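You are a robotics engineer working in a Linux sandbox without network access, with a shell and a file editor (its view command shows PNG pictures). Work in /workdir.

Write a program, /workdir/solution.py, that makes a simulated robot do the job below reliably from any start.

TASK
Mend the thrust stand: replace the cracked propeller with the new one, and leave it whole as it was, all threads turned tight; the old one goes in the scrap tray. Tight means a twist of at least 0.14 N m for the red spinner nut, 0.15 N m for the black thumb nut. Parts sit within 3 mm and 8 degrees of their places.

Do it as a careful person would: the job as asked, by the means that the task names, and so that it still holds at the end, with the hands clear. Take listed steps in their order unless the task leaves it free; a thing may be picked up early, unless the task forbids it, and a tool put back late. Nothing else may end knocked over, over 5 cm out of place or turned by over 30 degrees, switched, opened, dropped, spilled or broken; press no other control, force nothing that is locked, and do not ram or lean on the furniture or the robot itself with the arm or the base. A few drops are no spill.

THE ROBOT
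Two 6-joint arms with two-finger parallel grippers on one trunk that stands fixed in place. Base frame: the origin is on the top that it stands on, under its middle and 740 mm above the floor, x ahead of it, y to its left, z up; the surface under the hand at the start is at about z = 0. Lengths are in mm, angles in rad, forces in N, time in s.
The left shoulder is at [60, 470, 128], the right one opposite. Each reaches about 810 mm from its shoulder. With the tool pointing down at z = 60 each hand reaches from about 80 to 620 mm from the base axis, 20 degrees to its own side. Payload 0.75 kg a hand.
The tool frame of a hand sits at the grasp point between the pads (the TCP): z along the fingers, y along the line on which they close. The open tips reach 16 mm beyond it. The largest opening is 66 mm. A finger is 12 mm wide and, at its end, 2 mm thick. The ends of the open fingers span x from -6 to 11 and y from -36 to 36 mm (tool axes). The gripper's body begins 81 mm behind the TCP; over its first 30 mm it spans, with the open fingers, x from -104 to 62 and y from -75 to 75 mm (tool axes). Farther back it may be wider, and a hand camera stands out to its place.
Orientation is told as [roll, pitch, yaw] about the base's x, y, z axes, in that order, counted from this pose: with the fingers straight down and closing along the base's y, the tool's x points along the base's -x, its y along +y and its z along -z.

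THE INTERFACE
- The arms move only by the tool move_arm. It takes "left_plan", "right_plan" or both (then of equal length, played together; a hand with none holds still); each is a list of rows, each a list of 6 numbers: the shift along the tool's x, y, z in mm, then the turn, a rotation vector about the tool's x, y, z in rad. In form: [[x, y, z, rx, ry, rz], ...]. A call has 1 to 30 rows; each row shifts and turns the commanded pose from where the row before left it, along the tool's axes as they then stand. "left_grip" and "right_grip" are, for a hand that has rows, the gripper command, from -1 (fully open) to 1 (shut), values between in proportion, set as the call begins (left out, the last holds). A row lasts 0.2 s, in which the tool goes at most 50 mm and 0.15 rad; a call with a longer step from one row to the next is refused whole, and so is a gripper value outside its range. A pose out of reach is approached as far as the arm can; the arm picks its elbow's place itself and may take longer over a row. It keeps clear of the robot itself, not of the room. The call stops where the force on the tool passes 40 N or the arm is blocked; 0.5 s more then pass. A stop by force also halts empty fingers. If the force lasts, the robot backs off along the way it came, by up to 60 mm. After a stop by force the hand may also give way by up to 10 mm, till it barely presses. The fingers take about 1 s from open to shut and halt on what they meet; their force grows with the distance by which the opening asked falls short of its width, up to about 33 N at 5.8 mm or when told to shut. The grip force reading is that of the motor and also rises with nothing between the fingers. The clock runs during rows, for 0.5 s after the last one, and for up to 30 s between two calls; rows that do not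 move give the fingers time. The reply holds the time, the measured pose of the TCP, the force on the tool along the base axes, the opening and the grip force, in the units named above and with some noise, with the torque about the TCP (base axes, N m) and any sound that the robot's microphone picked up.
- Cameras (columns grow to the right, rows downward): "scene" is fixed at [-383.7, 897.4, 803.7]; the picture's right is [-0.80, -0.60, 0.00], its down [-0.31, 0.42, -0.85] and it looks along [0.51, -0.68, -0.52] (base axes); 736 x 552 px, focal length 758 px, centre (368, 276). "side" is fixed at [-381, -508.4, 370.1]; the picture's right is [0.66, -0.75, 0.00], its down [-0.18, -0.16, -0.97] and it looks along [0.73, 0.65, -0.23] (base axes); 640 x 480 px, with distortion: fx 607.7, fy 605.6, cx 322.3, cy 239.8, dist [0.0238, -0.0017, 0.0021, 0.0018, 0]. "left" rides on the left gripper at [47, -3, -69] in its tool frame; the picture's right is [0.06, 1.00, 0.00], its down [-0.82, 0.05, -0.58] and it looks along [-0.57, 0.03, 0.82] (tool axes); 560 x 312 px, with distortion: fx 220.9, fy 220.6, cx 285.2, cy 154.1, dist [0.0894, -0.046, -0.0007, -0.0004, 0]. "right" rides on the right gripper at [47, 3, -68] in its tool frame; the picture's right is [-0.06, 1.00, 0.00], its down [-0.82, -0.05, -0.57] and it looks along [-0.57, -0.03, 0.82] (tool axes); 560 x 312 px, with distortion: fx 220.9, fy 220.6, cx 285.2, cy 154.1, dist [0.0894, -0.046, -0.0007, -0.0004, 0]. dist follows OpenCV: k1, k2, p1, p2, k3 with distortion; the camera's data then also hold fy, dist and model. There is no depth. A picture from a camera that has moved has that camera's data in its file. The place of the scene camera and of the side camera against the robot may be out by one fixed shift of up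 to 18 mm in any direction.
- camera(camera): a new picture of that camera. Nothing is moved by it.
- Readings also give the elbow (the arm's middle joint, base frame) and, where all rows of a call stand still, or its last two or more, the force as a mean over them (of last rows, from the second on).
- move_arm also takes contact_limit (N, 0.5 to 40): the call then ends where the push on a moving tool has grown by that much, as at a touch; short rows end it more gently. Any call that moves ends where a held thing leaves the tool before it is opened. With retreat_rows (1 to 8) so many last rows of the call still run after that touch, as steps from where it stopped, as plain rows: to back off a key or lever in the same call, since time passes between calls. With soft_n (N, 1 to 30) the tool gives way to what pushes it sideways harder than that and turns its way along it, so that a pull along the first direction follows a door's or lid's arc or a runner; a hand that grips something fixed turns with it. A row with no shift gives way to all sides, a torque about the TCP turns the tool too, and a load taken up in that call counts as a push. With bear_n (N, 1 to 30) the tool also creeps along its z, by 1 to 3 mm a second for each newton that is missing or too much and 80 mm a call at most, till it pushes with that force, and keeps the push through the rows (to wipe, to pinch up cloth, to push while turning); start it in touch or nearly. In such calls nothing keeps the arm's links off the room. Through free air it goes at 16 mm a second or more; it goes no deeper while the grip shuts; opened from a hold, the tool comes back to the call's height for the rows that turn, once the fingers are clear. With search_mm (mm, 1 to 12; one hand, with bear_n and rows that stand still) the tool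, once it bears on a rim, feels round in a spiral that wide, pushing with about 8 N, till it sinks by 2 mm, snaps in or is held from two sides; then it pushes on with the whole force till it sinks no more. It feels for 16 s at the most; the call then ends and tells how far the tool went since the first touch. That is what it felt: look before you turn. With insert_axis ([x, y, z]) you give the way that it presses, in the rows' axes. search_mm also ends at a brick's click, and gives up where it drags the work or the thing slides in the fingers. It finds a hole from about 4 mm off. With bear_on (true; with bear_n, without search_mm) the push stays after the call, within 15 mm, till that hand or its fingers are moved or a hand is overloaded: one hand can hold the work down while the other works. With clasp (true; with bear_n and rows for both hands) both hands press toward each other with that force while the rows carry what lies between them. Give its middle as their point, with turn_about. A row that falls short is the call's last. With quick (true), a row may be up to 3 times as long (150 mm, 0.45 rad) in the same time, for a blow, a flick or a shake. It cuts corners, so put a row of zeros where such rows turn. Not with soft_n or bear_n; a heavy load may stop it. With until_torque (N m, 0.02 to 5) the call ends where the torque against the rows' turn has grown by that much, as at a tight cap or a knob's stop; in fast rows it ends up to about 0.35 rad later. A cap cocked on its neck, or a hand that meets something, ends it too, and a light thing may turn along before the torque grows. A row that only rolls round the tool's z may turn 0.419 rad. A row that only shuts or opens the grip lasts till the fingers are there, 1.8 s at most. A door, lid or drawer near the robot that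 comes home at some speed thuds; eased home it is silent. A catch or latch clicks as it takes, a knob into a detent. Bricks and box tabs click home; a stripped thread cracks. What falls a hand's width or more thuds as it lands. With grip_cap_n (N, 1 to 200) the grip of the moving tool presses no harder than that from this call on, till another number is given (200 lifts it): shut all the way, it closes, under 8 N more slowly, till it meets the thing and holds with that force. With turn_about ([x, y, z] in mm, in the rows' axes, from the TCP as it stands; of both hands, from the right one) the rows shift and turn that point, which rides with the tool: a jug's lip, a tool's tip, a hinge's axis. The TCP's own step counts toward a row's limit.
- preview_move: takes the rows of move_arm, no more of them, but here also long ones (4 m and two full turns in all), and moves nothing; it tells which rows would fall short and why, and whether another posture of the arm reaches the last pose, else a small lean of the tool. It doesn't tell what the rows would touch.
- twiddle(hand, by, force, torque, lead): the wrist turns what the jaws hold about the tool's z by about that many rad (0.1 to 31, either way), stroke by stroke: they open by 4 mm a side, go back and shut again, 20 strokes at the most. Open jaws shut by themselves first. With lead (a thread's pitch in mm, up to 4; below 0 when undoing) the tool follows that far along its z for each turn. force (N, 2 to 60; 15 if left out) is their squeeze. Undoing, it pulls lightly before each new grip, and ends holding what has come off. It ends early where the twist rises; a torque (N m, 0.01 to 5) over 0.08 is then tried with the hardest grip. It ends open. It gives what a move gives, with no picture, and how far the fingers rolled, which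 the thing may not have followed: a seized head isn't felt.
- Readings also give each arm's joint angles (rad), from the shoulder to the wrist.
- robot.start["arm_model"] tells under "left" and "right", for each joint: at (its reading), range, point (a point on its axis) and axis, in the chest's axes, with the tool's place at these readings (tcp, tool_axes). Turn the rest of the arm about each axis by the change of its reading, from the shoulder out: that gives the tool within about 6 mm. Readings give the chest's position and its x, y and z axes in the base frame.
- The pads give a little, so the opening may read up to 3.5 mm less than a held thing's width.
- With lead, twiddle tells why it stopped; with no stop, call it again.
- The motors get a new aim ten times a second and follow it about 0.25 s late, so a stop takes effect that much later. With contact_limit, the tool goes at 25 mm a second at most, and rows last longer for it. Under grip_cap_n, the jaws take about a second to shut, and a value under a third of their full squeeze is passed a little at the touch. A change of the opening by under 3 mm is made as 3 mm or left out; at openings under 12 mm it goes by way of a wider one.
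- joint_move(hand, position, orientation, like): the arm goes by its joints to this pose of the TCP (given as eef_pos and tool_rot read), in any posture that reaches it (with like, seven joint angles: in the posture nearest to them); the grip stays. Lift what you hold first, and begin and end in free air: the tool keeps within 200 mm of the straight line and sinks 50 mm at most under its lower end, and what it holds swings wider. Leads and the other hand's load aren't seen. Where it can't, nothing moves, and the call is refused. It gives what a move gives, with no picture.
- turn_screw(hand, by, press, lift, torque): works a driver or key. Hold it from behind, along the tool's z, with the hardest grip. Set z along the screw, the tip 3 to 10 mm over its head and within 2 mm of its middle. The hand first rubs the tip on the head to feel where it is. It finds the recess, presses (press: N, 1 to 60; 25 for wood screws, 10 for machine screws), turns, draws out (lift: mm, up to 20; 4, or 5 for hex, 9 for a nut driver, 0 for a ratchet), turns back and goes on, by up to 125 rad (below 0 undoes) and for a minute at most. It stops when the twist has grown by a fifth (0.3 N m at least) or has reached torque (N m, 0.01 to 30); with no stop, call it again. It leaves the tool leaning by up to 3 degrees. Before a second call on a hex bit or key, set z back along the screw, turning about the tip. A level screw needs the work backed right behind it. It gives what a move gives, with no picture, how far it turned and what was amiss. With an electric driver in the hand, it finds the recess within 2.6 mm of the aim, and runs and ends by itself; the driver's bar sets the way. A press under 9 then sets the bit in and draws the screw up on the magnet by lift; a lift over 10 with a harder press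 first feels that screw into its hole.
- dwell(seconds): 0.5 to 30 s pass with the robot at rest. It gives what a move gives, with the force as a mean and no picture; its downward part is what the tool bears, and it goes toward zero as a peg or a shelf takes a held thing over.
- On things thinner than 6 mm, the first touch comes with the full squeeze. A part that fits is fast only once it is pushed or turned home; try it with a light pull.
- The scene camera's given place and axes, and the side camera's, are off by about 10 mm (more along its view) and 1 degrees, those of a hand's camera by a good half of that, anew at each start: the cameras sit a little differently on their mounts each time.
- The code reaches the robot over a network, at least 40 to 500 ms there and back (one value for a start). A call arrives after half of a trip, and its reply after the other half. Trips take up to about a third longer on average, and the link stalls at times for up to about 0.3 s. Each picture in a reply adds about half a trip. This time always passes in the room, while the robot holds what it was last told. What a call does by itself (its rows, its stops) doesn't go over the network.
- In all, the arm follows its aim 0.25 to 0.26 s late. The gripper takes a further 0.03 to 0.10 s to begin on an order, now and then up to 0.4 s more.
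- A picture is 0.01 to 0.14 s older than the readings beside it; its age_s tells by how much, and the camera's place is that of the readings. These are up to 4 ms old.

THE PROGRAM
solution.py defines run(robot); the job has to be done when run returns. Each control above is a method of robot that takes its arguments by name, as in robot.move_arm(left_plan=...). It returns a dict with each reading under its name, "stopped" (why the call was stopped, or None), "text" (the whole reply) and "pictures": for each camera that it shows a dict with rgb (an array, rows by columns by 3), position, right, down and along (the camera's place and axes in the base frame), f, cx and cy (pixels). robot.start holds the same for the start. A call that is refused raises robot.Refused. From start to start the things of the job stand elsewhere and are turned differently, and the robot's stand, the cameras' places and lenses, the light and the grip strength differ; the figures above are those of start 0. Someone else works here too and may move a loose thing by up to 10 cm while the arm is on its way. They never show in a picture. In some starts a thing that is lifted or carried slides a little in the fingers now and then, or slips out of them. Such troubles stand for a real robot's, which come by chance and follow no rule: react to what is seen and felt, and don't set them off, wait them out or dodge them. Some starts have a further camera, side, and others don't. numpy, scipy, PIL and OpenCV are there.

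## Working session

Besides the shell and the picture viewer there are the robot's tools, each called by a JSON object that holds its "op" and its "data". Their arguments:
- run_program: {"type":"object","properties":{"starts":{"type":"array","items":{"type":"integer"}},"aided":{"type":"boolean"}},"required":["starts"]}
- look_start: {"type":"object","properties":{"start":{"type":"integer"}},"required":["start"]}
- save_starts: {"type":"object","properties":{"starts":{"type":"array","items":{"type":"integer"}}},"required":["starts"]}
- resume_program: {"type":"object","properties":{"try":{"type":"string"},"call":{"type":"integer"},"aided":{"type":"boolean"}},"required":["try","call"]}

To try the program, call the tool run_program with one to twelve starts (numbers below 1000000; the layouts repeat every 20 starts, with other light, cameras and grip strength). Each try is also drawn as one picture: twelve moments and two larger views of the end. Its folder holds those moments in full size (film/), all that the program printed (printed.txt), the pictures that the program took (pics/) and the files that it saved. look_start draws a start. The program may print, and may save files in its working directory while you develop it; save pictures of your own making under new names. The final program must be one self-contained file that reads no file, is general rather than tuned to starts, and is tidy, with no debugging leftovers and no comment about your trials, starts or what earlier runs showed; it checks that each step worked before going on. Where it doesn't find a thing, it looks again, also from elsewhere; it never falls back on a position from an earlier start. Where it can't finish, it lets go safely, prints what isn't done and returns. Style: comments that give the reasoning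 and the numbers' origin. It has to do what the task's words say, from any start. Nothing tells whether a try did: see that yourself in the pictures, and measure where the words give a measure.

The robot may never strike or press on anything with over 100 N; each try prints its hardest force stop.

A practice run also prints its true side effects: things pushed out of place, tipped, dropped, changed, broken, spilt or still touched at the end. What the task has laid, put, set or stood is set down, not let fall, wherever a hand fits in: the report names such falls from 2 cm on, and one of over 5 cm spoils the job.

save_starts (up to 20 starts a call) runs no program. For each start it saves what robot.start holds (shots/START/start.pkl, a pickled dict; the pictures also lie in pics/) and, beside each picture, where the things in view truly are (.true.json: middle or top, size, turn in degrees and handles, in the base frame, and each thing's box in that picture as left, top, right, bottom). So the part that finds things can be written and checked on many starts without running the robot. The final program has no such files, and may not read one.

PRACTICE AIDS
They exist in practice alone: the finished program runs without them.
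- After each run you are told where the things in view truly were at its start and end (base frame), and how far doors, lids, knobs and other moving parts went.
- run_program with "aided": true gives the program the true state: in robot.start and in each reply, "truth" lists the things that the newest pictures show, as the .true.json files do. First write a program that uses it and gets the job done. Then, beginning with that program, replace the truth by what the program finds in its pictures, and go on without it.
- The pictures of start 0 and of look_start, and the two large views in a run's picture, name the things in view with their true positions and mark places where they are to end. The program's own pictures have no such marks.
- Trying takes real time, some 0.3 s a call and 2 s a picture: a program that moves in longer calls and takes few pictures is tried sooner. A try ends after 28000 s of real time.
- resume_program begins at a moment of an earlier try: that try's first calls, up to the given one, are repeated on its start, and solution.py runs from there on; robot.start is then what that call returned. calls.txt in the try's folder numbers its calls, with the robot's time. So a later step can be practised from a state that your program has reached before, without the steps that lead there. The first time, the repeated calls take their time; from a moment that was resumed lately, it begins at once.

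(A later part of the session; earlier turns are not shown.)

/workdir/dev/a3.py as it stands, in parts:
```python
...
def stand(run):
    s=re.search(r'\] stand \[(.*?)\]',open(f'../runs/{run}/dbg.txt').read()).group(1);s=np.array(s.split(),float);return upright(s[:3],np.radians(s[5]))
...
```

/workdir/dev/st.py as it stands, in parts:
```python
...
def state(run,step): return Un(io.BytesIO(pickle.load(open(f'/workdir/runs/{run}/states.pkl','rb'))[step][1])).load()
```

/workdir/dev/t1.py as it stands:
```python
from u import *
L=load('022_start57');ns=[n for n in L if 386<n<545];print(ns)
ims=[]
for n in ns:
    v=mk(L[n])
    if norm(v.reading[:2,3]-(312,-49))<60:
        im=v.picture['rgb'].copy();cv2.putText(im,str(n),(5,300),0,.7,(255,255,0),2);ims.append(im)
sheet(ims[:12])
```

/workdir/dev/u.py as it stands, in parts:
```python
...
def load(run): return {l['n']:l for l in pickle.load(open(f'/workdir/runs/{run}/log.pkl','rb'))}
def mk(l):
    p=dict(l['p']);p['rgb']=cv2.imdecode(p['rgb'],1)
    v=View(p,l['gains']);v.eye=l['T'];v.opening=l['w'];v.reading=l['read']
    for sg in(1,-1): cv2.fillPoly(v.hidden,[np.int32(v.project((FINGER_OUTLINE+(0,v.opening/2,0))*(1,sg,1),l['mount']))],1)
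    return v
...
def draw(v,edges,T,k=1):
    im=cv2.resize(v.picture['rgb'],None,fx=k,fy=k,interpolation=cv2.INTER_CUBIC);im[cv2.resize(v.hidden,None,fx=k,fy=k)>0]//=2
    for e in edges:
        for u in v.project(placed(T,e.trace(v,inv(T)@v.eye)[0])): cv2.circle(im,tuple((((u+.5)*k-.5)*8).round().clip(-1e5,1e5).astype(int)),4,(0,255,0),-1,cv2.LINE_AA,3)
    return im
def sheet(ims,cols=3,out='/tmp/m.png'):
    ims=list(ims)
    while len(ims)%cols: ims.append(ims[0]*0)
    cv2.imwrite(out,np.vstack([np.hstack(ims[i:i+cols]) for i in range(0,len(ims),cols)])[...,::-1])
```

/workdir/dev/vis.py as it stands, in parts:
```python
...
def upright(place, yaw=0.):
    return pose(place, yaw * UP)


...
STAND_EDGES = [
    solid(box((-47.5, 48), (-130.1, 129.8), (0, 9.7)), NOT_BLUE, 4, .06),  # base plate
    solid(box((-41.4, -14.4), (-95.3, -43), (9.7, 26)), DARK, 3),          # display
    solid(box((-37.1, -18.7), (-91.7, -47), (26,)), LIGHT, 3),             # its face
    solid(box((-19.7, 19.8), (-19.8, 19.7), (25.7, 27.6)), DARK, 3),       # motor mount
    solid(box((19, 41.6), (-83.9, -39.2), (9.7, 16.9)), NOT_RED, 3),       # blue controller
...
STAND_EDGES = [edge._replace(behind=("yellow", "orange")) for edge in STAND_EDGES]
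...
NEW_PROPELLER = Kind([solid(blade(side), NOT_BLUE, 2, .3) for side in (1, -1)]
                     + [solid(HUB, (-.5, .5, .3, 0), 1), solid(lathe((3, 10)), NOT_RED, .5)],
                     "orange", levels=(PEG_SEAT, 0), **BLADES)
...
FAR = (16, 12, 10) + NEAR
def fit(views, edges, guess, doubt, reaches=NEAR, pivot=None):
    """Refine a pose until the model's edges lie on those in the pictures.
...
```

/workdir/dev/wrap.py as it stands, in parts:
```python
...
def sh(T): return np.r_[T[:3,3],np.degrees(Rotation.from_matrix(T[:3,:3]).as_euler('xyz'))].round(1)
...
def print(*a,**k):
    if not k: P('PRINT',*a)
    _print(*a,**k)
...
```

```bash
cd /workdir/dev; cat src/c_vision.py src/d_arm.py; cat u.py st.py mk.py
```

```text
# ----------------------------------------------------------------------------
# Pictures
# ----------------------------------------------------------------------------

def ramp(value, zero, one):
    return np.clip((value - zero) / (one - zero), 0, 1)


def sample(image, pixels, beyond=0):
    """Interpolated values of a one-layer image; beyond is the value outside it."""
    flat = np.float32(pixels).reshape(-1, 2)
    rows = len(flat) // 4096 + 1  # cv2.remap takes no map with a side over 32767
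    values = cv2.remap(image, np.resize(flat, (rows, 4096, 2)), None, cv2.INTER_LINEAR,
                       borderValue=beyond)
    return values.ravel()[:len(flat)].reshape(pixels.shape[:-1])


def white_balance(picture):
    """Gains that undo a camera's brightness and cast, judged by the pale blue table."""
    pixels = picture["rgb"].reshape(-1, 3) + 1.
    pixels = pixels[pixels[:, 2] > .55 * np.percentile(pixels[:, 2], 95)]  # leaves out the robot
    blueness = pixels[:, 2] / pixels[:, 0]
    return (.72, .86, 1) / np.median(pixels[blueness >= np.percentile(blueness, 70)], 0)


class View:
    """A picture, with the best guess at where its camera was (eye)."""

    def __init__(self, picture, gains):
        self.picture = picture
        u, _, v = np.linalg.svd(np.c_[picture["right"], picture["down"], picture["along"]])
        self.told = pose(picture["position"])
        self.told[:3, :3] = u @ v
        self.eye = self.told
        self.reading = self.opening = None  # of the hand, for a hand camera
        r, g, b = np.float32(picture["rgb"] * gains).transpose(2, 0, 1)
        # An overexposed layer is truly brighter than it reads. Blue goes first, and on
        # the table and on anything grey it follows from the other two.
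        burnt_r, burnt_g, burnt_b = picture["rgb"].transpose(2, 0, 1) > 251
        b = np.where(burnt_b, np.maximum(b, 2 * g - r), b)
        top = np.maximum(np.maximum(r, g), b)
        warmth = r / (b + .01)  # 0.72 on the table, near 1 on anything grey
        self.colours = {
            "yellow": ramp((np.minimum(r, g) - b) / (top + .15), 0, .5) * (g > .66 * r),
            "orange": ramp((r - b) / (top + .1), .3, .5) * (g - b > .12 * r)
            * (g < np.where(burnt_r, .9, .68) * r),
            "red": ramp((r - g) / (top + .1), .25, .45) * (g - b < .12 * r),
            "dark": ramp(top, .6, .45) * ramp(r - g, .2, .1),
            "grey": ramp(warmth, .77, .85) * ramp(warmth, 1.3, 1.15) * ramp(top, .45, .6),
            "table": np.float32((warmth > .5) & (warmth < .85) & (top > .5) | burnt_g & burnt_b),
        }
        self.layers = np.dstack([r, g, b, self.colours["yellow"]])
        self.hidden = np.zeros(r.shape, np.uint8)  # 1 where the fingers are in the way

    def project(self, points, eye=None):
        p, eye = self.picture, self.eye if eye is None else eye
        x, y, z = np.moveaxis((points - eye[:3, 3]) @ eye[:3, :3], -1, 0)
        x, y = x / np.maximum(z, 1), y / np.maximum(z, 1)
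        k1, k2, p1, p2, k3 = p.get("dist", np.zeros(5))
        r2 = np.minimum(x * x + y * y, 2.4)  # the lens model folds back beyond the corners
        k = 1 + r2 * (k1 + r2 * (k2 + r2 * k3))
        u = x * k + 2 * p1 * x * y + p2 * (r2 + 2 * x * x)
        v = y * k + 2 * p2 * x * y + p1 * (r2 + 2 * y * y)
        return np.stack([u * p["f"] + p["cx"], v * p.get("fy", p["f"]) + p["cy"]], -1)

    def shows(self, colour, points, unseen=0.):
        """How clearly (0 to 1) the colour is seen at each point."""
        image = np.where(self.hidden, np.float32(unseen), self.colours[colour])
        return sample(image, self.project(points), unseen)

    def sees(self, points, hidden):
        return sample(hidden, self.project(points), beyond=1) == 0

    def hiding(self, *colours):
        """The hidden pixels, and those in or next to any of these colours."""
        mask = self.hidden
        for colour in colours:
            mask = mask | cv2.dilate(np.uint8(self.colours[colour] > .3), np.ones((7, 7)))
        return mask

    def match(self, edge, T, reach):
        """Look for an edge of a thing at T, within reach pixels of where it should be.

        Gives the points that found it, their pixels and normals, and how many looked.
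        """
        hidden = self.hiding(*edge.behind)
        points, along = edge.trace(self, inv(T) @ self.eye)
        pixels = self.project(placed(T, points))
        tangent = unit(self.project(placed(T, points + .1 * along)) - pixels)
        normal = tangent[:, ::-1] * (1, -1)
        inner = np.all((pixels > 3) & (pixels < np.array(hidden.shape[::-1]) - 4), axis=1)
        visible = inner & (sample(hidden, pixels) == 0)
        offsets = np.arange(-reach - 1.5, reach + 1.51, .5)
        across = pixels[:, None] + normal[:, None] * offsets[:, None]
        across = np.clip(across, 1, np.array(hidden.shape[::-1]) - 2)
        image = self.layers @ np.float32(edge.mix)
        profile = sum(sample(image, across + k * tangent[:, None]) for k in (-1, 0, 1)) / 3
        rise = profile[:, 4:] - profile[:, :-4]
        best = rise[:, 1:-1].argmax(1) + 1
        before, peak, after = (rise[np.arange(len(best)), best + k] for k in (-1, 0, 1))
        offset = offsets[best + 2] + (before - after) / 4 / np.minimum(before - 2 * peak + after, -1e-6)
        good = visible & (peak >= np.maximum(before, after)) & (peak > edge.least)
        return points[good], (pixels + normal * offset[:, None])[good], normal[good], visible.sum()


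# hits: edge points that lie within about a pixel of the model; share: of those in view.
Fit = namedtuple("Fit", "pose hits share")
NEAR = (8, 6, 4, 3, 2, 2)       # pixels to look for edges in, round by round
FAR = (16, 12, 10) + NEAR


def fit(views, edges, guess, doubt, reaches=NEAR, pivot=None):
    """Refine a pose until the model's edges lie on those in the pictures.

    doubt is how far the guess may be off, as a step that turns about the pivot.
    """
    step = np.zeros(6)
    for reach in reaches:
        T = moved(guess, step, pivot)
        matches = [joined([view.match(edge, T, reach) for edge in edges]) for view in views]

        def misses(trial):
            T = moved(guess, trial, pivot)
            return np.concatenate([((view.project(placed(T, points)) - pixels) * normal).sum(1)
                                   for view, (points, pixels, normal, _) in zip(views, matches)])

        miss = misses(step)
        slope = np.array([(misses(step + 1e-4 * e) - miss) / 1e-4 for e in np.eye(6)]).T
        miss = miss - slope @ step
        for _ in range(6):  # least squares, reweighted so that stray edges hardly count
            weighted = slope.T / (reach ** 2 + 16 * (miss + slope @ step) ** 2)
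            step = -solve(weighted @ slope + np.diag(1 / np.square(doubt)), weighted @ miss)
    hits = np.exp(-(miss + slope @ step) ** 2).sum()
    in_view = sum(match[3].sum() for match in matches)
    return Fit(moved(guess, step, pivot), hits, hits / max(in_view, 1))


def tabs_show(view, guard):
    """How clearly the tabs show on a guard at that pose; only they tell its heading."""
    return view.shows("yellow", placed(guard, TABS), .5).mean()


def likely_places(view, kind, around, radius, count=4):
    """The upright poses within a radius at which a thing's colour shows best."""
    steps = np.arange(-radius, radius + 1, 4)  # a fit makes up for 4 mm and 0.1 rad
    places = around[:3, 3] + box(steps, steps, (0,))
    yaws = yaw_of(around) + (np.arange(-np.pi / 2, np.pi / 2, .1) if kind.period else np.zeros(1))

    def shown(probe, yaw):
        probe = placed(upright((0, 0, 0), yaw), probe)
        batches = np.array_split(places, len(places) * len(probe) // 100_000 + 1)  # to spare memory
        return np.concatenate([view.shows(kind.colour, batch[:, None] + probe, .5).mean(1) for batch in batches])

    scores = np.array([shown(kind.inside, yaw) - shown(kind.outside, yaw) for yaw in yaws])
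    found = []
    while len(found) < count and scores.max() > .15:
        yaw, place = np.unravel_index(scores.argmax(), scores.shape)
        found.append(upright(places[place], yaws[yaw]))
        scores[:, norm(places - places[place], axis=1) < 12] = 0
    return found
# ----------------------------------------------------------------------------
# One arm
# ----------------------------------------------------------------------------

JOINTS = [0, 1, 3, 4, 5, 6]  # of the seven readings; the third is no joint
WRIST = 200                  # the wrist's centre lies this far behind the TCP (arm model)
REACH = 597                  # shoulder to wrist; at 606 the elbow is straight
ROLL_LIMIT = 2.95            # the last joint ends at 3.05 rad either way


def line(start, end, shift, turn):
    """Poses from start (left out) to end, at most that shift and turn apart."""
    step = step_between(start, end)
    count = int(max(norm(step[:3]) / shift, norm(step[3:]) / turn)) + 1
    return [moved(start, step * (i + 1) / count) for i in range(count)]


def rows_through(path):
    """The rows of a move from each pose to the next, along the tool's own axes."""
    return [step_between(np.eye(4), inv(start) @ end).tolist() for start, end in zip(path, path[1:])]


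class Arm:
    """Moves one hand in true coordinates, making up for what its readings miss."""

    def __init__(self, robot, name):
        self.robot, self.name = robot, name
        self.model = robot.start["arm_model"][name]
        self.chest = pose(robot.start["chest position"])
        self.shoulder = placed(self.chest, self.model["point"][1])
        self.side = np.sign(self.shoulder[1])
        self.roll_sign = np.sign(np.dot(self.model["axis"][6], self.model["tool_axes"][2]))
        self.note(robot.start)
        self.command = self.reading   # where the tool would rest without friction
        picture = robot.start["pictures"][name]
        self.gains = white_balance(picture)
        self.told_mount = inv(self.reading) @ View(picture, self.gains).told
        self.mount = self.told_mount  # the camera's pose in the tool frame
        self.fixes = []               # (reading, step from it to the true pose)
        self.load = None              # the part in the fingers ...
        self.hold = None              # ... and its pose in the tool frame

    def note(self, reply):
        def read(key):
            return np.array(reply[f"{self.name}_{key}"])
        turn = Rotation.from_euler("xyz", read("tool_rot")).as_rotvec()
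        self.reading = pose(read("eef_pos"), turn) @ FINGERS_DOWN
        self.joints = read("joint angles")[JOINTS]
        self.opening = float(read("gripper_width"))
        self.push = read("contact_force")[2]  # upward, from what the tool bears on
        self.twist = -read("moment") @ self.reading[:3, 2]  # against a tightening roll

    @property
    def holds_askew(self):
        """Whether a round load sits so crooked that rolling the wrist would wrench it."""
        return not self.load.kind.period and tilt_of(self.hold) > .07

    # Where the hand truly is

    def error(self, T):
        """The readings' error near T, interpolated between the fixes.

        A Gaussian process: an offset of about 3 mm, as much again that changes
        over an arm's length, half a millimetre that is local, and 0.3 mm of noise.
        """
        if not self.fixes:
            return np.zeros(6)
        readings, errors = zip(*self.fixes)
        keys = np.array([np.r_[P[:3, 3], 40 * P[:3, 0], WRIST * P[:3, 2]] for P in readings + (T,)])
        apart = ((keys[:, None] - keys) ** 2).sum(2) / 2
        alike = 9 + 9 * np.exp(-apart / 300 ** 2) + .3 * np.exp(-apart / 60 ** 2)
        return alike[-1, :-1] @ solve(alike[:-1, :-1] + .1 * np.eye(len(errors)), np.array(errors))

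    @property
    def pose(self):
        return moved(self.reading, self.error(self.reading))

    def place_camera(self, view):
        view.eye = moved(view.reading, self.error(view.reading)) @ self.mount

    def add_fix(self, view):
        self.fixes.append((view.reading, step_between(view.reading, view.eye @ inv(self.mount))))

    def snap(self):
        view = View(self.robot.camera(camera=self.name)["pictures"][self.name], self.gains)
        view.reading, view.opening = view.told @ inv(self.told_mount), self.opening
        return view

    def mask_fingers(self, view):
        for side in (1, -1):
            outline = (FINGER_OUTLINE + (0, view.opening / 2, 0)) * (1, side, 1)
            cv2.fillPoly(view.hidden, [np.int32(view.project(outline, self.mount).round())], 1)

    def look(self):
        view = self.snap()
        self.place_camera(view)
        self.mask_fingers(view)
        return view

    def calibrate(self):
        """Find how the camera sits on the hand, from the fingers at three openings."""
        views = []
        for opening in (18, 40, 66):
            self.send([self.command], opening)
            views.append(self.snap())
            views[-1].eye = self.told_mount
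        tool = np.eye(4)
        for reach in (40, 40, 30, 20, 10, 10, 5, 3, 3):  # 6 degrees are 23 pixels
            tool, _, share = fit(views, [Edge(trace_fingers, DARK, .12)], tool, (7, 7, 7, .022, .022, .022),
                                 (reach,), self.told_mount[:3, 3])
        self.mount = inv(tool) @ self.told_mount
        return share > .6

    # Joints

    def forward(self, joints):
        """The tool's pose at these joint angles, and its step for each rad of each."""
        T, axes, points = self.chest, [], []
        for j, angle in zip(JOINTS, joints):
            axis, point = np.array(self.model["axis"][j]), np.array(self.model["point"][j])
            axes.append(T[:3, :3] @ axis)
            points.append(placed(T, point))
            T = T @ pose(point, axis * (angle - self.model["at"][j])) @ pose(-point)
        tool = pose(self.model["tcp"])
        tool[:3, :3] = np.transpose(self.model["tool_axes"])
        T = T @ tool
        return T, np.c_[np.cross(axes, T[:3, 3] - points), axes].T

    def to_wrist(self, T):
        return placed(T, -WRIST * UP) - self.shoulder

    def reaches(self, T):
        """Whether the hand gets to T's place with no more than half a rad of lean."""
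        return norm(T[:2, 3] - self.shoulder[:2]) < REACH + .3 * WRIST

    def within_reach(self, T):
        """T, leant toward the shoulder as far as it takes to reach it."""
        axis = unit(np.cross(self.to_wrist(T), UP))
        for lean in np.arange(0, 1.2, .01):
            leant = moved(T, np.r_[0, 0, 0, lean * axis])
            if norm(self.to_wrist(leant)) < REACH:
                return leant
        raise Setback("it is out of reach")

    def lead(self, T, jacobian, way):
        """The command that brings the tool to T, with each joint moving that way (-1 to 1).

        A joint stops short by its friction, which at the shoulder grows as the arm
        reaches out. The mrad here were measured by moving the joints to and fro.
        """
        friction = np.array([3.7, 2 + .021 * norm(self.to_wrist(T)[:2]), 5.5, 2.5, 2, 5.5])
        return moved(T, jacobian @ (friction * way / 1000))

    def room(self, sense):
        """The roll about the tool's z that takes the wrist to one end (+1, -1) or its middle (0)."""
        return sense * ROLL_LIMIT - self.roll_sign * self.joints[5]

    # Moving

    def send(self, commands, opening=None, turn=.14):
        """Play commanded poses; raises Setback if the arm is stopped or loses its load."""
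        commands = [T for start, end in zip([self.command] + commands, commands)
                    for T in line(start, end, 45, turn)]
        for first in range(0, len(commands), 30):
            path = [self.command] + commands[first:first + 30]
            order = {f"{self.name}_plan": rows_through(path)}
            if opening is not None:
                order[f"{self.name}_grip"] = 1 - opening / 33  # 66 mm are -1, shut is 1
            try:
                reply = self.robot.move_arm(**order)
            except self.robot.Refused as refusal:
                raise Setback(str(refusal)) from refusal
            self.note(reply)
            fell_short = reply["stopped"] or "measured one" in reply["text"] or "out of reach" in reply["text"]
            self.command = self.reading if fell_short else path[-1]
            if self.load and self.opening < self.load.kind.width / 2:
                part, self.load = self.load, None
                part.pose = self.pose @ self.hold
                raise Slip("it slipped out of the fingers")
            if reply["stopped"]:
                raise Setback(reply["stopped"])

    def plan(self, targets, speed):
        """Commands for straight lines through the targets, and the joint angles at their end."""
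        joints, way, commands = self.joints, np.zeros(6), []
        offset = step_between(self.forward(joints)[0], self.reading)
        for start, end in zip([self.reading] + targets, targets):
            for T in line(start, end, speed, .1):
                before = joints
                for _ in range(2):  # Newton steps
                    model, jacobian = self.forward(joints)
                    joints = joints + solve(jacobian, step_between(moved(model, offset), T)).clip(-.3, .3)
                way = np.clip(way + (joints - before) / .001, -1, 1)
                commands.append(self.lead(T, jacobian, way))
            commands.append(commands[-1])  # lets the arm catch up
        return commands, joints

    def go(self, *goals, speed=25, opening=None, touching=False):
        """Move the tool through true poses, by speed mm a row."""
        targets = [self.within_reach(moved(goal, -self.error(goal))) for goal in goals]
        commands, joints = self.plan(targets, speed)
        if abs(joints[5]) > ROLL_LIMIT + .07:  # the short way round would hit the wrist's stop
            self.roll(self.room(0))
            commands, joints = self.plan(targets, speed)
        self.send(commands, opening)
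        if not touching:  # half of a miss in free air is put down to sag, half to chance
            most = np.repeat((6, .03), 3)  # a larger one means that something was in the way
            self.command = moved(self.command, step_between(targets[-1], self.reading).clip(-most, most) / 2)

    def can_come_down_on(self, goal):
        """Whether the robot finds a way to the goal from 130 mm above, clear of itself."""
        target = self.within_reach(moved(goal, -self.error(goal)))
        unwound = self.command @ pose(turn=self.room(0) * UP)  # from here the wrist can roll either way
        plan = rows_through([self.command, unwound, raised(target, 130), target])
        return "fall short" not in self.robot.preview_move(**{f"{self.name}_plan": plan})["text"]

    def held_back(self, goal, firmly=False):
        """Whether something keeps the tool from the goal's height.

        In free air the tool may be 1.5 mm off or read 6 N, but hardly both; a part
        that rubs along its pin stays under twice that force.
        """
        short = (self.pose - goal)[2, 3]
        return abs(short) > 1.5 and self.push * np.sign(short) > (12 if firmly else 6)

    def settle(self, goal, within=1.):
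        """Go to the goal, and correct up to twice if the tool rests beside it."""
        for _ in range(3):
            if norm((self.pose - goal)[:3, 3] * (1, 1, .5)) < within:
                return
            self.go(goal, speed=6)

    def roll(self, by, advance=0.):
        """Roll about the tool's z, which may take 0.419 rad a row, and advance along it."""
        self.send([self.command @ pose(share * advance * UP, share * by * UP) for share in (.5, 1)], turn=.41)

    def relax(self):
        """Stop pressing or pulling."""
        self.send([self.reading] * 2)

    def fingers(self, opening):
        """Open or shut where the tool stands; the four rows cover a late start."""
        self.load = None
        self.send([self.reading] * 4, opening)


"helpers for new-style logs"
from vis import *
import pickle,json,time,sys
np.set_printoptions(precision=2,suppress=True,linewidth=170)
def load(run): return {l['n']:l for l in pickle.load(open(f'/workdir/runs/{run}/log.pkl','rb'))}
def mk(l):
    p=dict(l['p']);p['rgb']=cv2.imdecode(p['rgb'],1)
    v=View(p,l['gains']);v.eye=l['T'];v.opening=l['w'];v.reading=l['read']
    for sg in(1,-1): cv2.fillPoly(v.hidden,[np.int32(v.project((FINGER_OUTLINE+(0,v.opening/2,0))*(1,sg,1),l['mount']))],1)
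    return v
def sh(T): return np.r_[T[:3,3],np.degrees(Rotation.from_matrix(T[:3,:3]).as_euler('xyz'))]
def draw(v,edges,T,k=1):
    im=cv2.resize(v.picture['rgb'],None,fx=k,fy=k,interpolation=cv2.INTER_CUBIC);im[cv2.resize(v.hidden,None,fx=k,fy=k)>0]//=2
    for e in edges:
        for u in v.project(placed(T,e.trace(v,inv(T)@v.eye)[0])): cv2.circle(im,tuple((((u+.5)*k-.5)*8).round().clip(-1e5,1e5).astype(int)),4,(0,255,0),-1,cv2.LINE_AA,3)
    return im
def sheet(ims,cols=3,out='/tmp/m.png'):
    ims=list(ims)
    while len(ims)%cols: ims.append(ims[0]*0)
    cv2.imwrite(out,np.vstack([np.hstack(ims[i:i+cols]) for i in range(0,len(ims),cols)])[...,::-1])
from u import *
import io,vis
KINDS=dict(NUT=NUT,SPINNER=SPINNER,WASHER=WASHER,GUARD=GUARD,NEW=NEW_PROPELLER,OLD=OLD_PROPELLER,TRAY=TRAY,Job=Job,Arm=Arm,Thing=Thing,robot=None)
class Un(pickle.Unpickler):
    def persistent_load(s,k): return KINDS[k]
def state(run,step): return Un(io.BytesIO(pickle.load(open(f'/workdir/runs/{run}/states.pkl','rb'))[step][1])).load()
"mk.py [final] | [stop=N] [run_dir step]"
import sys,pickle,base64,glob
src=''.join(open(f).read() for f in sorted(glob.glob('/workdir/dev/src/*.py')))
open('/workdir/dev/vis.py','w').write(src)
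A=sys.argv[1:]
if A!=['final']:
    stop=99;res=None
    if A and A[0].startswith('stop='): stop=int(A.pop(0)[5:])
    if A:
        n,b=pickle.load(open(f'/workdir/runs/{A[0]}/states.pkl','rb'))[int(A[1])];res=(int(A[1]),n,base64.b64encode(b));print('resume at call',n)
    src+=open('/workdir/dev/wrap.py').read()+f'\nSTOP={stop}\nRESUME={res!r}\n'
open('/workdir/solution.py','w').write(src)
```

```bash
cd /workdir; grep -n -B22 -A4 "not on the shaft" runs/047_start179/dbg.txt | cut -c1-200
```

```text
397-[377 628]       go r [312.    4.8 106.5  -0.4  -1.2   0.7] e [ 1.3  1.  -2.5] [-0.8 -0.2 -0.4] F [4.1, 6.0, 0.2] w 16.8 
398-[378 628]    fix right [ 0.07 -0.12  0.1 ] [-0.03  0.1  -0.05]
399-[378 628]    standfit hits 181 share 0.55
400-[378 628]    hold new propeller [-0.2  0.1 15.6  1.4  0.7 90.1] hits 79 share 0.40 world [  1.    0.6  88.4  -0.1  -0.4 -90.4] 
401-[379 630]       go r [312.    4.8 101.6  -0.7  -1.4   0.8] e [ 0.2  0.4 -0.5] [ 0.2 -0.   0.1] F [2.4, 5.1, 0.1] w 16.8 
402-[380 631]       go r [312.    4.8  97.6  -0.7  -1.4   0.8] e [ 0.2  0.2 -1.2] [-0.2  0.1 -0.3] F [-0.4, -0.5, 0.4] w 16.8 
403-[381 632]       go r [312.    4.8  94.1  -0.7  -1.4   0.8] e [-0.1 -0.2  0.2] [ 0.2 -0.   0.1] F [2.4, 6.2, 0.1] w 16.8 
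404-[382 634]       go r [312.    4.8  89.6  -0.7  -1.4   0.8] e [-0.5 -0.  -0.1] [-0.   0.   0.2] F [0.0, 1.2, 2.2] w 16.8 
405-[383 635]       go r [312.    4.8  84.6  -0.7  -1.4   0.8] e [-0.6 -0.1 -2.5] [0.  0.  0.1] F [0.0, 1.6, 1.6] w 16.8 
406-[383 635] ENTER new propeller True [ -1.   -0.   66.5  -0.    0.  -89.9]
407-[384 636]       go r [312.4   4.8  77.6  -0.7  -1.4   0.8] e [-0.9  0.5  0.6] [ 0.1 -0.1  0.1] F [-0.4, 1.2, 0.8] w 16.8 
408-[386 639]       go r [313.    4.1  69.6  -0.7  -1.4  90.8] e [ 0.  -0.9  0.4] [ 0.  -0.1  0.2] F [2.9, 4.3, 1.3] w 16.8 
409-[387 639]    standfit hits 48 share 0.50
410-[387 639]    hold new propeller [-0.2  0.1 15.6  1.4  0.7 90.1] hits 38 share 0.19 world [ 0.5 -1.6 54.3  0.1 -0.2  0.3] 
411-[388 641]       go r [313.    4.1  65.6  -0.7  -1.4  90.8] e [ 0.2 -0.5  2.1] [-0.1 -0.   0.2] F [-0.5, -1.1, 1.6] w 16.8 
412-[389 642]       go r [313.    4.1  62.6  -0.7  -1.4  90.8] e [ 0.2 -0.5  5. ] [-0.  -0.   0.2] F [-0.8, -1.3, 8.5] w 16.8 
413-[390 642]    standfit hits 48 share 0.51
414-[390 642]    hold new propeller [-0.2  0.1 15.6  1.4  0.7 90.1] hits 37 share 0.18 world [ 0.6 -1.6 52.   0.  -0.1  0.2] 
415-[390 642] SLIDE True
416-[391 644]       go r [313.2   3.6  68.6  -0.7  -1.3  91. ] e [-0.1 -0.2 -0.7] [-0.1 -0.   0. ] F [0.6, 1.2, -0.5] w 16.8 
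417-[393 647]       go r [313.    2.8 103.2  -0.7  -1.2  91.2] e [-0.9 -1.9 -1.7] [-0.4  0.2  0.1] F [-0.1, -0.5, -1.6] w 32.8 
418-[394 647]    standfit hits 87 share 0.52
419:[394 647] PRINT new propeller: it is not on the shaft
420-[396 651]       go r [311.8   0.8 121.5  -0.5  -0.8  91.3] e [-0.2 -0.6 -1.5] [-0.4  0.1  0.1] F [0.9, -0.6, -2.1] w 39.8 
421-[396 651] == pick_up new propeller
422-[397 655]       go r [293.    4.7 115.    0.    0.    0. ] e [1.1 0.5 1.1] [ 0.5 -0.2 -0.1] F [2.7, 5.4, 1.3] w 65.8 
423-[398 655]    measure [334.4 -79.9  18.4  -0.    0.   -2.5] hits 6 share 0.06
```

```bash
cd /workdir/dev; export OMP_NUM_THREADS=1 OPENBLAS_NUM_THREADS=1; cat > /tmp/a.py <<'E'
from st import *
L=load('047_start179');J=state('047_start179',6)
ims=[]
for n in (378,390,394,398):
    v=mk(L[n]); 
    ims.append(cv2.resize(v.picture['rgb'],None,fx=1.5,fy=1.5))
    if n==394:
        for yaw in np.arange(-.6,.7,.15):
            f=fit([v],NEW_PROPELLER.edges,J.stand@upright(J.new.seat,yaw),(.3,.3,.3,.01,.01,.1));print(round(yaw,2),sh(inv(J.stand)@f.pose),f.hits,f.share)
        f=fit([v],NEW_PROPELLER.edges,J.stand@upright(J.new.seat,0),(3,3,3,.01,.01,.1),FAR);print(sh(inv(J.stand)@f.pose),f.hits,f.share)
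        x=[draw(v,NEW_PROPELLER.edges,J.stand@upright(J.new.seat,0),1.5),draw(v,STAND_EDGES,J.stand,1.5)]
sheet(ims+x,2)
E
PYTHONPATH=. python /tmp/a.py; grep -h -B3 -A0 "== pick_up washer" ../runs/04[37]_start*/dbg.txt | grep -v " go " | cut -c1-150 | head -70
```

```text
[410 746]    onshaft -0.00494499070470944
[410 746] ######## step 7 washer
[412 750] == pick_up washer
--
[394 572]    onshaft -0.0004358796545851362
[394 572] ######## step 7 washer
[396 574] == pick_up washer
--
[401 676]    onshaft 0.010037238542744076
[401 676] ######## step 7 washer
[403 680] == pick_up washer
--
[415 696] PRINT washer: the fingers did not meet it
[417 701] == pick_up washer
--
[402 585]    onshaft 0.008618452218067896
[402 585] ######## step 7 washer
[404 588] == pick_up washer
--
[395 664]    onshaft -0.0021283577141508747
[395 664] ######## step 7 washer
[397 668] == pick_up washer
--
[398 587]    onshaft -0.0029244426006524993
[398 587] ######## step 7 washer
[400 590] == pick_up washer
--
[396 597]    onshaft 0.0016470505530754576
[396 597] ######## step 7 washer
[398 600] == pick_up washer
--
[402 588]    onshaft 0.0025512679005803562
[402 588] ######## step 7 washer
[404 591] == pick_up washer
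--
[406 726]    onshaft 0.000746267824109248
[406 726] ######## step 7 washer
[408 730] == pick_up washer
--
[395 608]    standfit hits 96 share 0.54
[395 608]    onshaft -0.0036537406559729035
[395 608] ######## step 7 washer
[395 608] == pick_up washer
--
[405 627]    standfit hits 119 share 0.66
[405 627]    onshaft -0.009006613495167626
[405 627] ######## step 7 washer
[405 627] == pick_up washer
--
[400 593]    onshaft -0.0008707789834652147
[400 593] ######## step 7 washer
[402 596] == pick_up washer
--
[396 605]    onshaft 0.004475638750227162
[396 605] ######## step 7 washer
[398 608] == pick_up washer
--
[400 625]    onshaft -0.004384535224365882
[400 625] ######## step 7 washer
[402 628] == pick_up washer
--
[391 643]    onshaft -0.010740376406443097
[391 643] ######## step 7 washer
[393 646] == pick_up washer
--
[396 730]    onshaft 0.0075469617775050235
[396 730] ######## step 7 washer
[398 734] == pick_up washer
--
[397 631]    onshaft 0.004503612589776607Traceback (most recent call last):
  File "/tmp/a.py", line 1, in <module>
    from st import *
  File "/workdir/dev/st.py", line 1, in <module>
    from u import *
  File "/workdir/dev/u.py", line 2, in <module>
    from vis import *
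  File "/workdir/dev/vis.py", line 18, in <module>
    import cv2
ModuleNotFoundError: No module named 'cv2'
```

View /tmp/m.png

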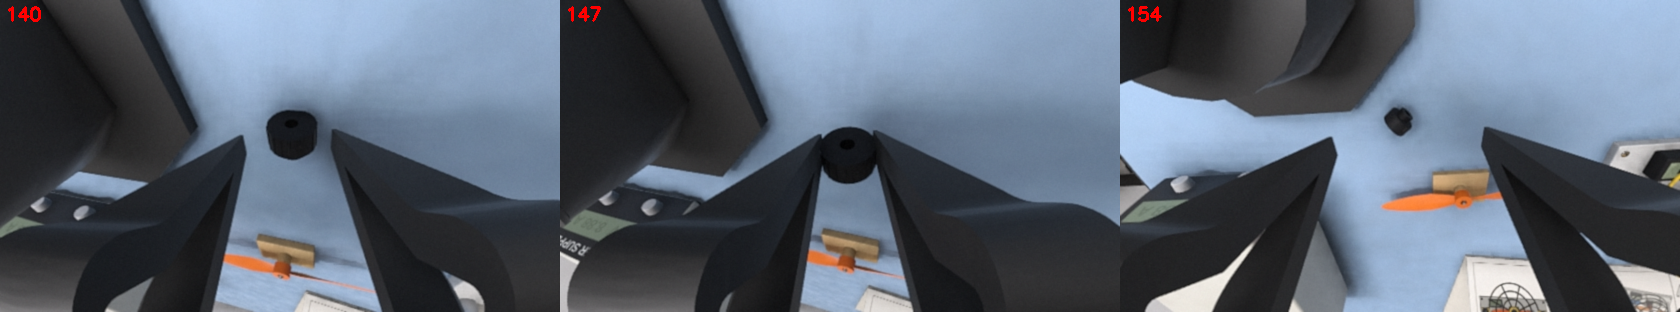

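```bash
cd /workdir/dev; export OMP_NUM_THREADS=1 OPENBLAS_NUM_THREADS=1; cp /tmp/a.py t1.py; python t1.py
```

```text
-0.6 [  0.03  -0.03  49.99   0.     0.02 -34.37] 1.0747273270992639 0.004885124214087563
-0.45 [  0.03  -0.02  49.99   0.     0.01 -25.75] 0.4714347513075299 0.0019400607049692587
-0.3 [  0.02  -0.02  49.99   0.01   0.01 -17.2 ] 0.29830178326853846 0.0012429240969522436
-0.15 [ 0.04 -0.03 49.99  0.01  0.02 -8.55] 1.2327804597828984 0.00513658524909541
0.0 [ 0.08 -0.02 50.    0.    0.03  2.88] 17.783344601077484 0.07440729958609826
0.15 [ 0.03 -0.02 49.99  0.02  0.01  3.06] 17.607782228025048 0.0736727289875525
0.3 [ 0.03 -0.03 49.99  0.02  0.01 17.13] 0.8914776157601587 0.0036686321636220523
0.45 [ 0.03 -0.03 49.99  0.02  0.01 25.79] 1.0754195272953422 0.005121045368073058
0.6 [ 0.03 -0.02 49.99  0.01  0.   34.41] 0.47134005779312715 0.002380505342389531
[ 1.29 -0.4  50.34 -0.02  0.01  0.41] 35.45000596735411 0.1489496049048492
```

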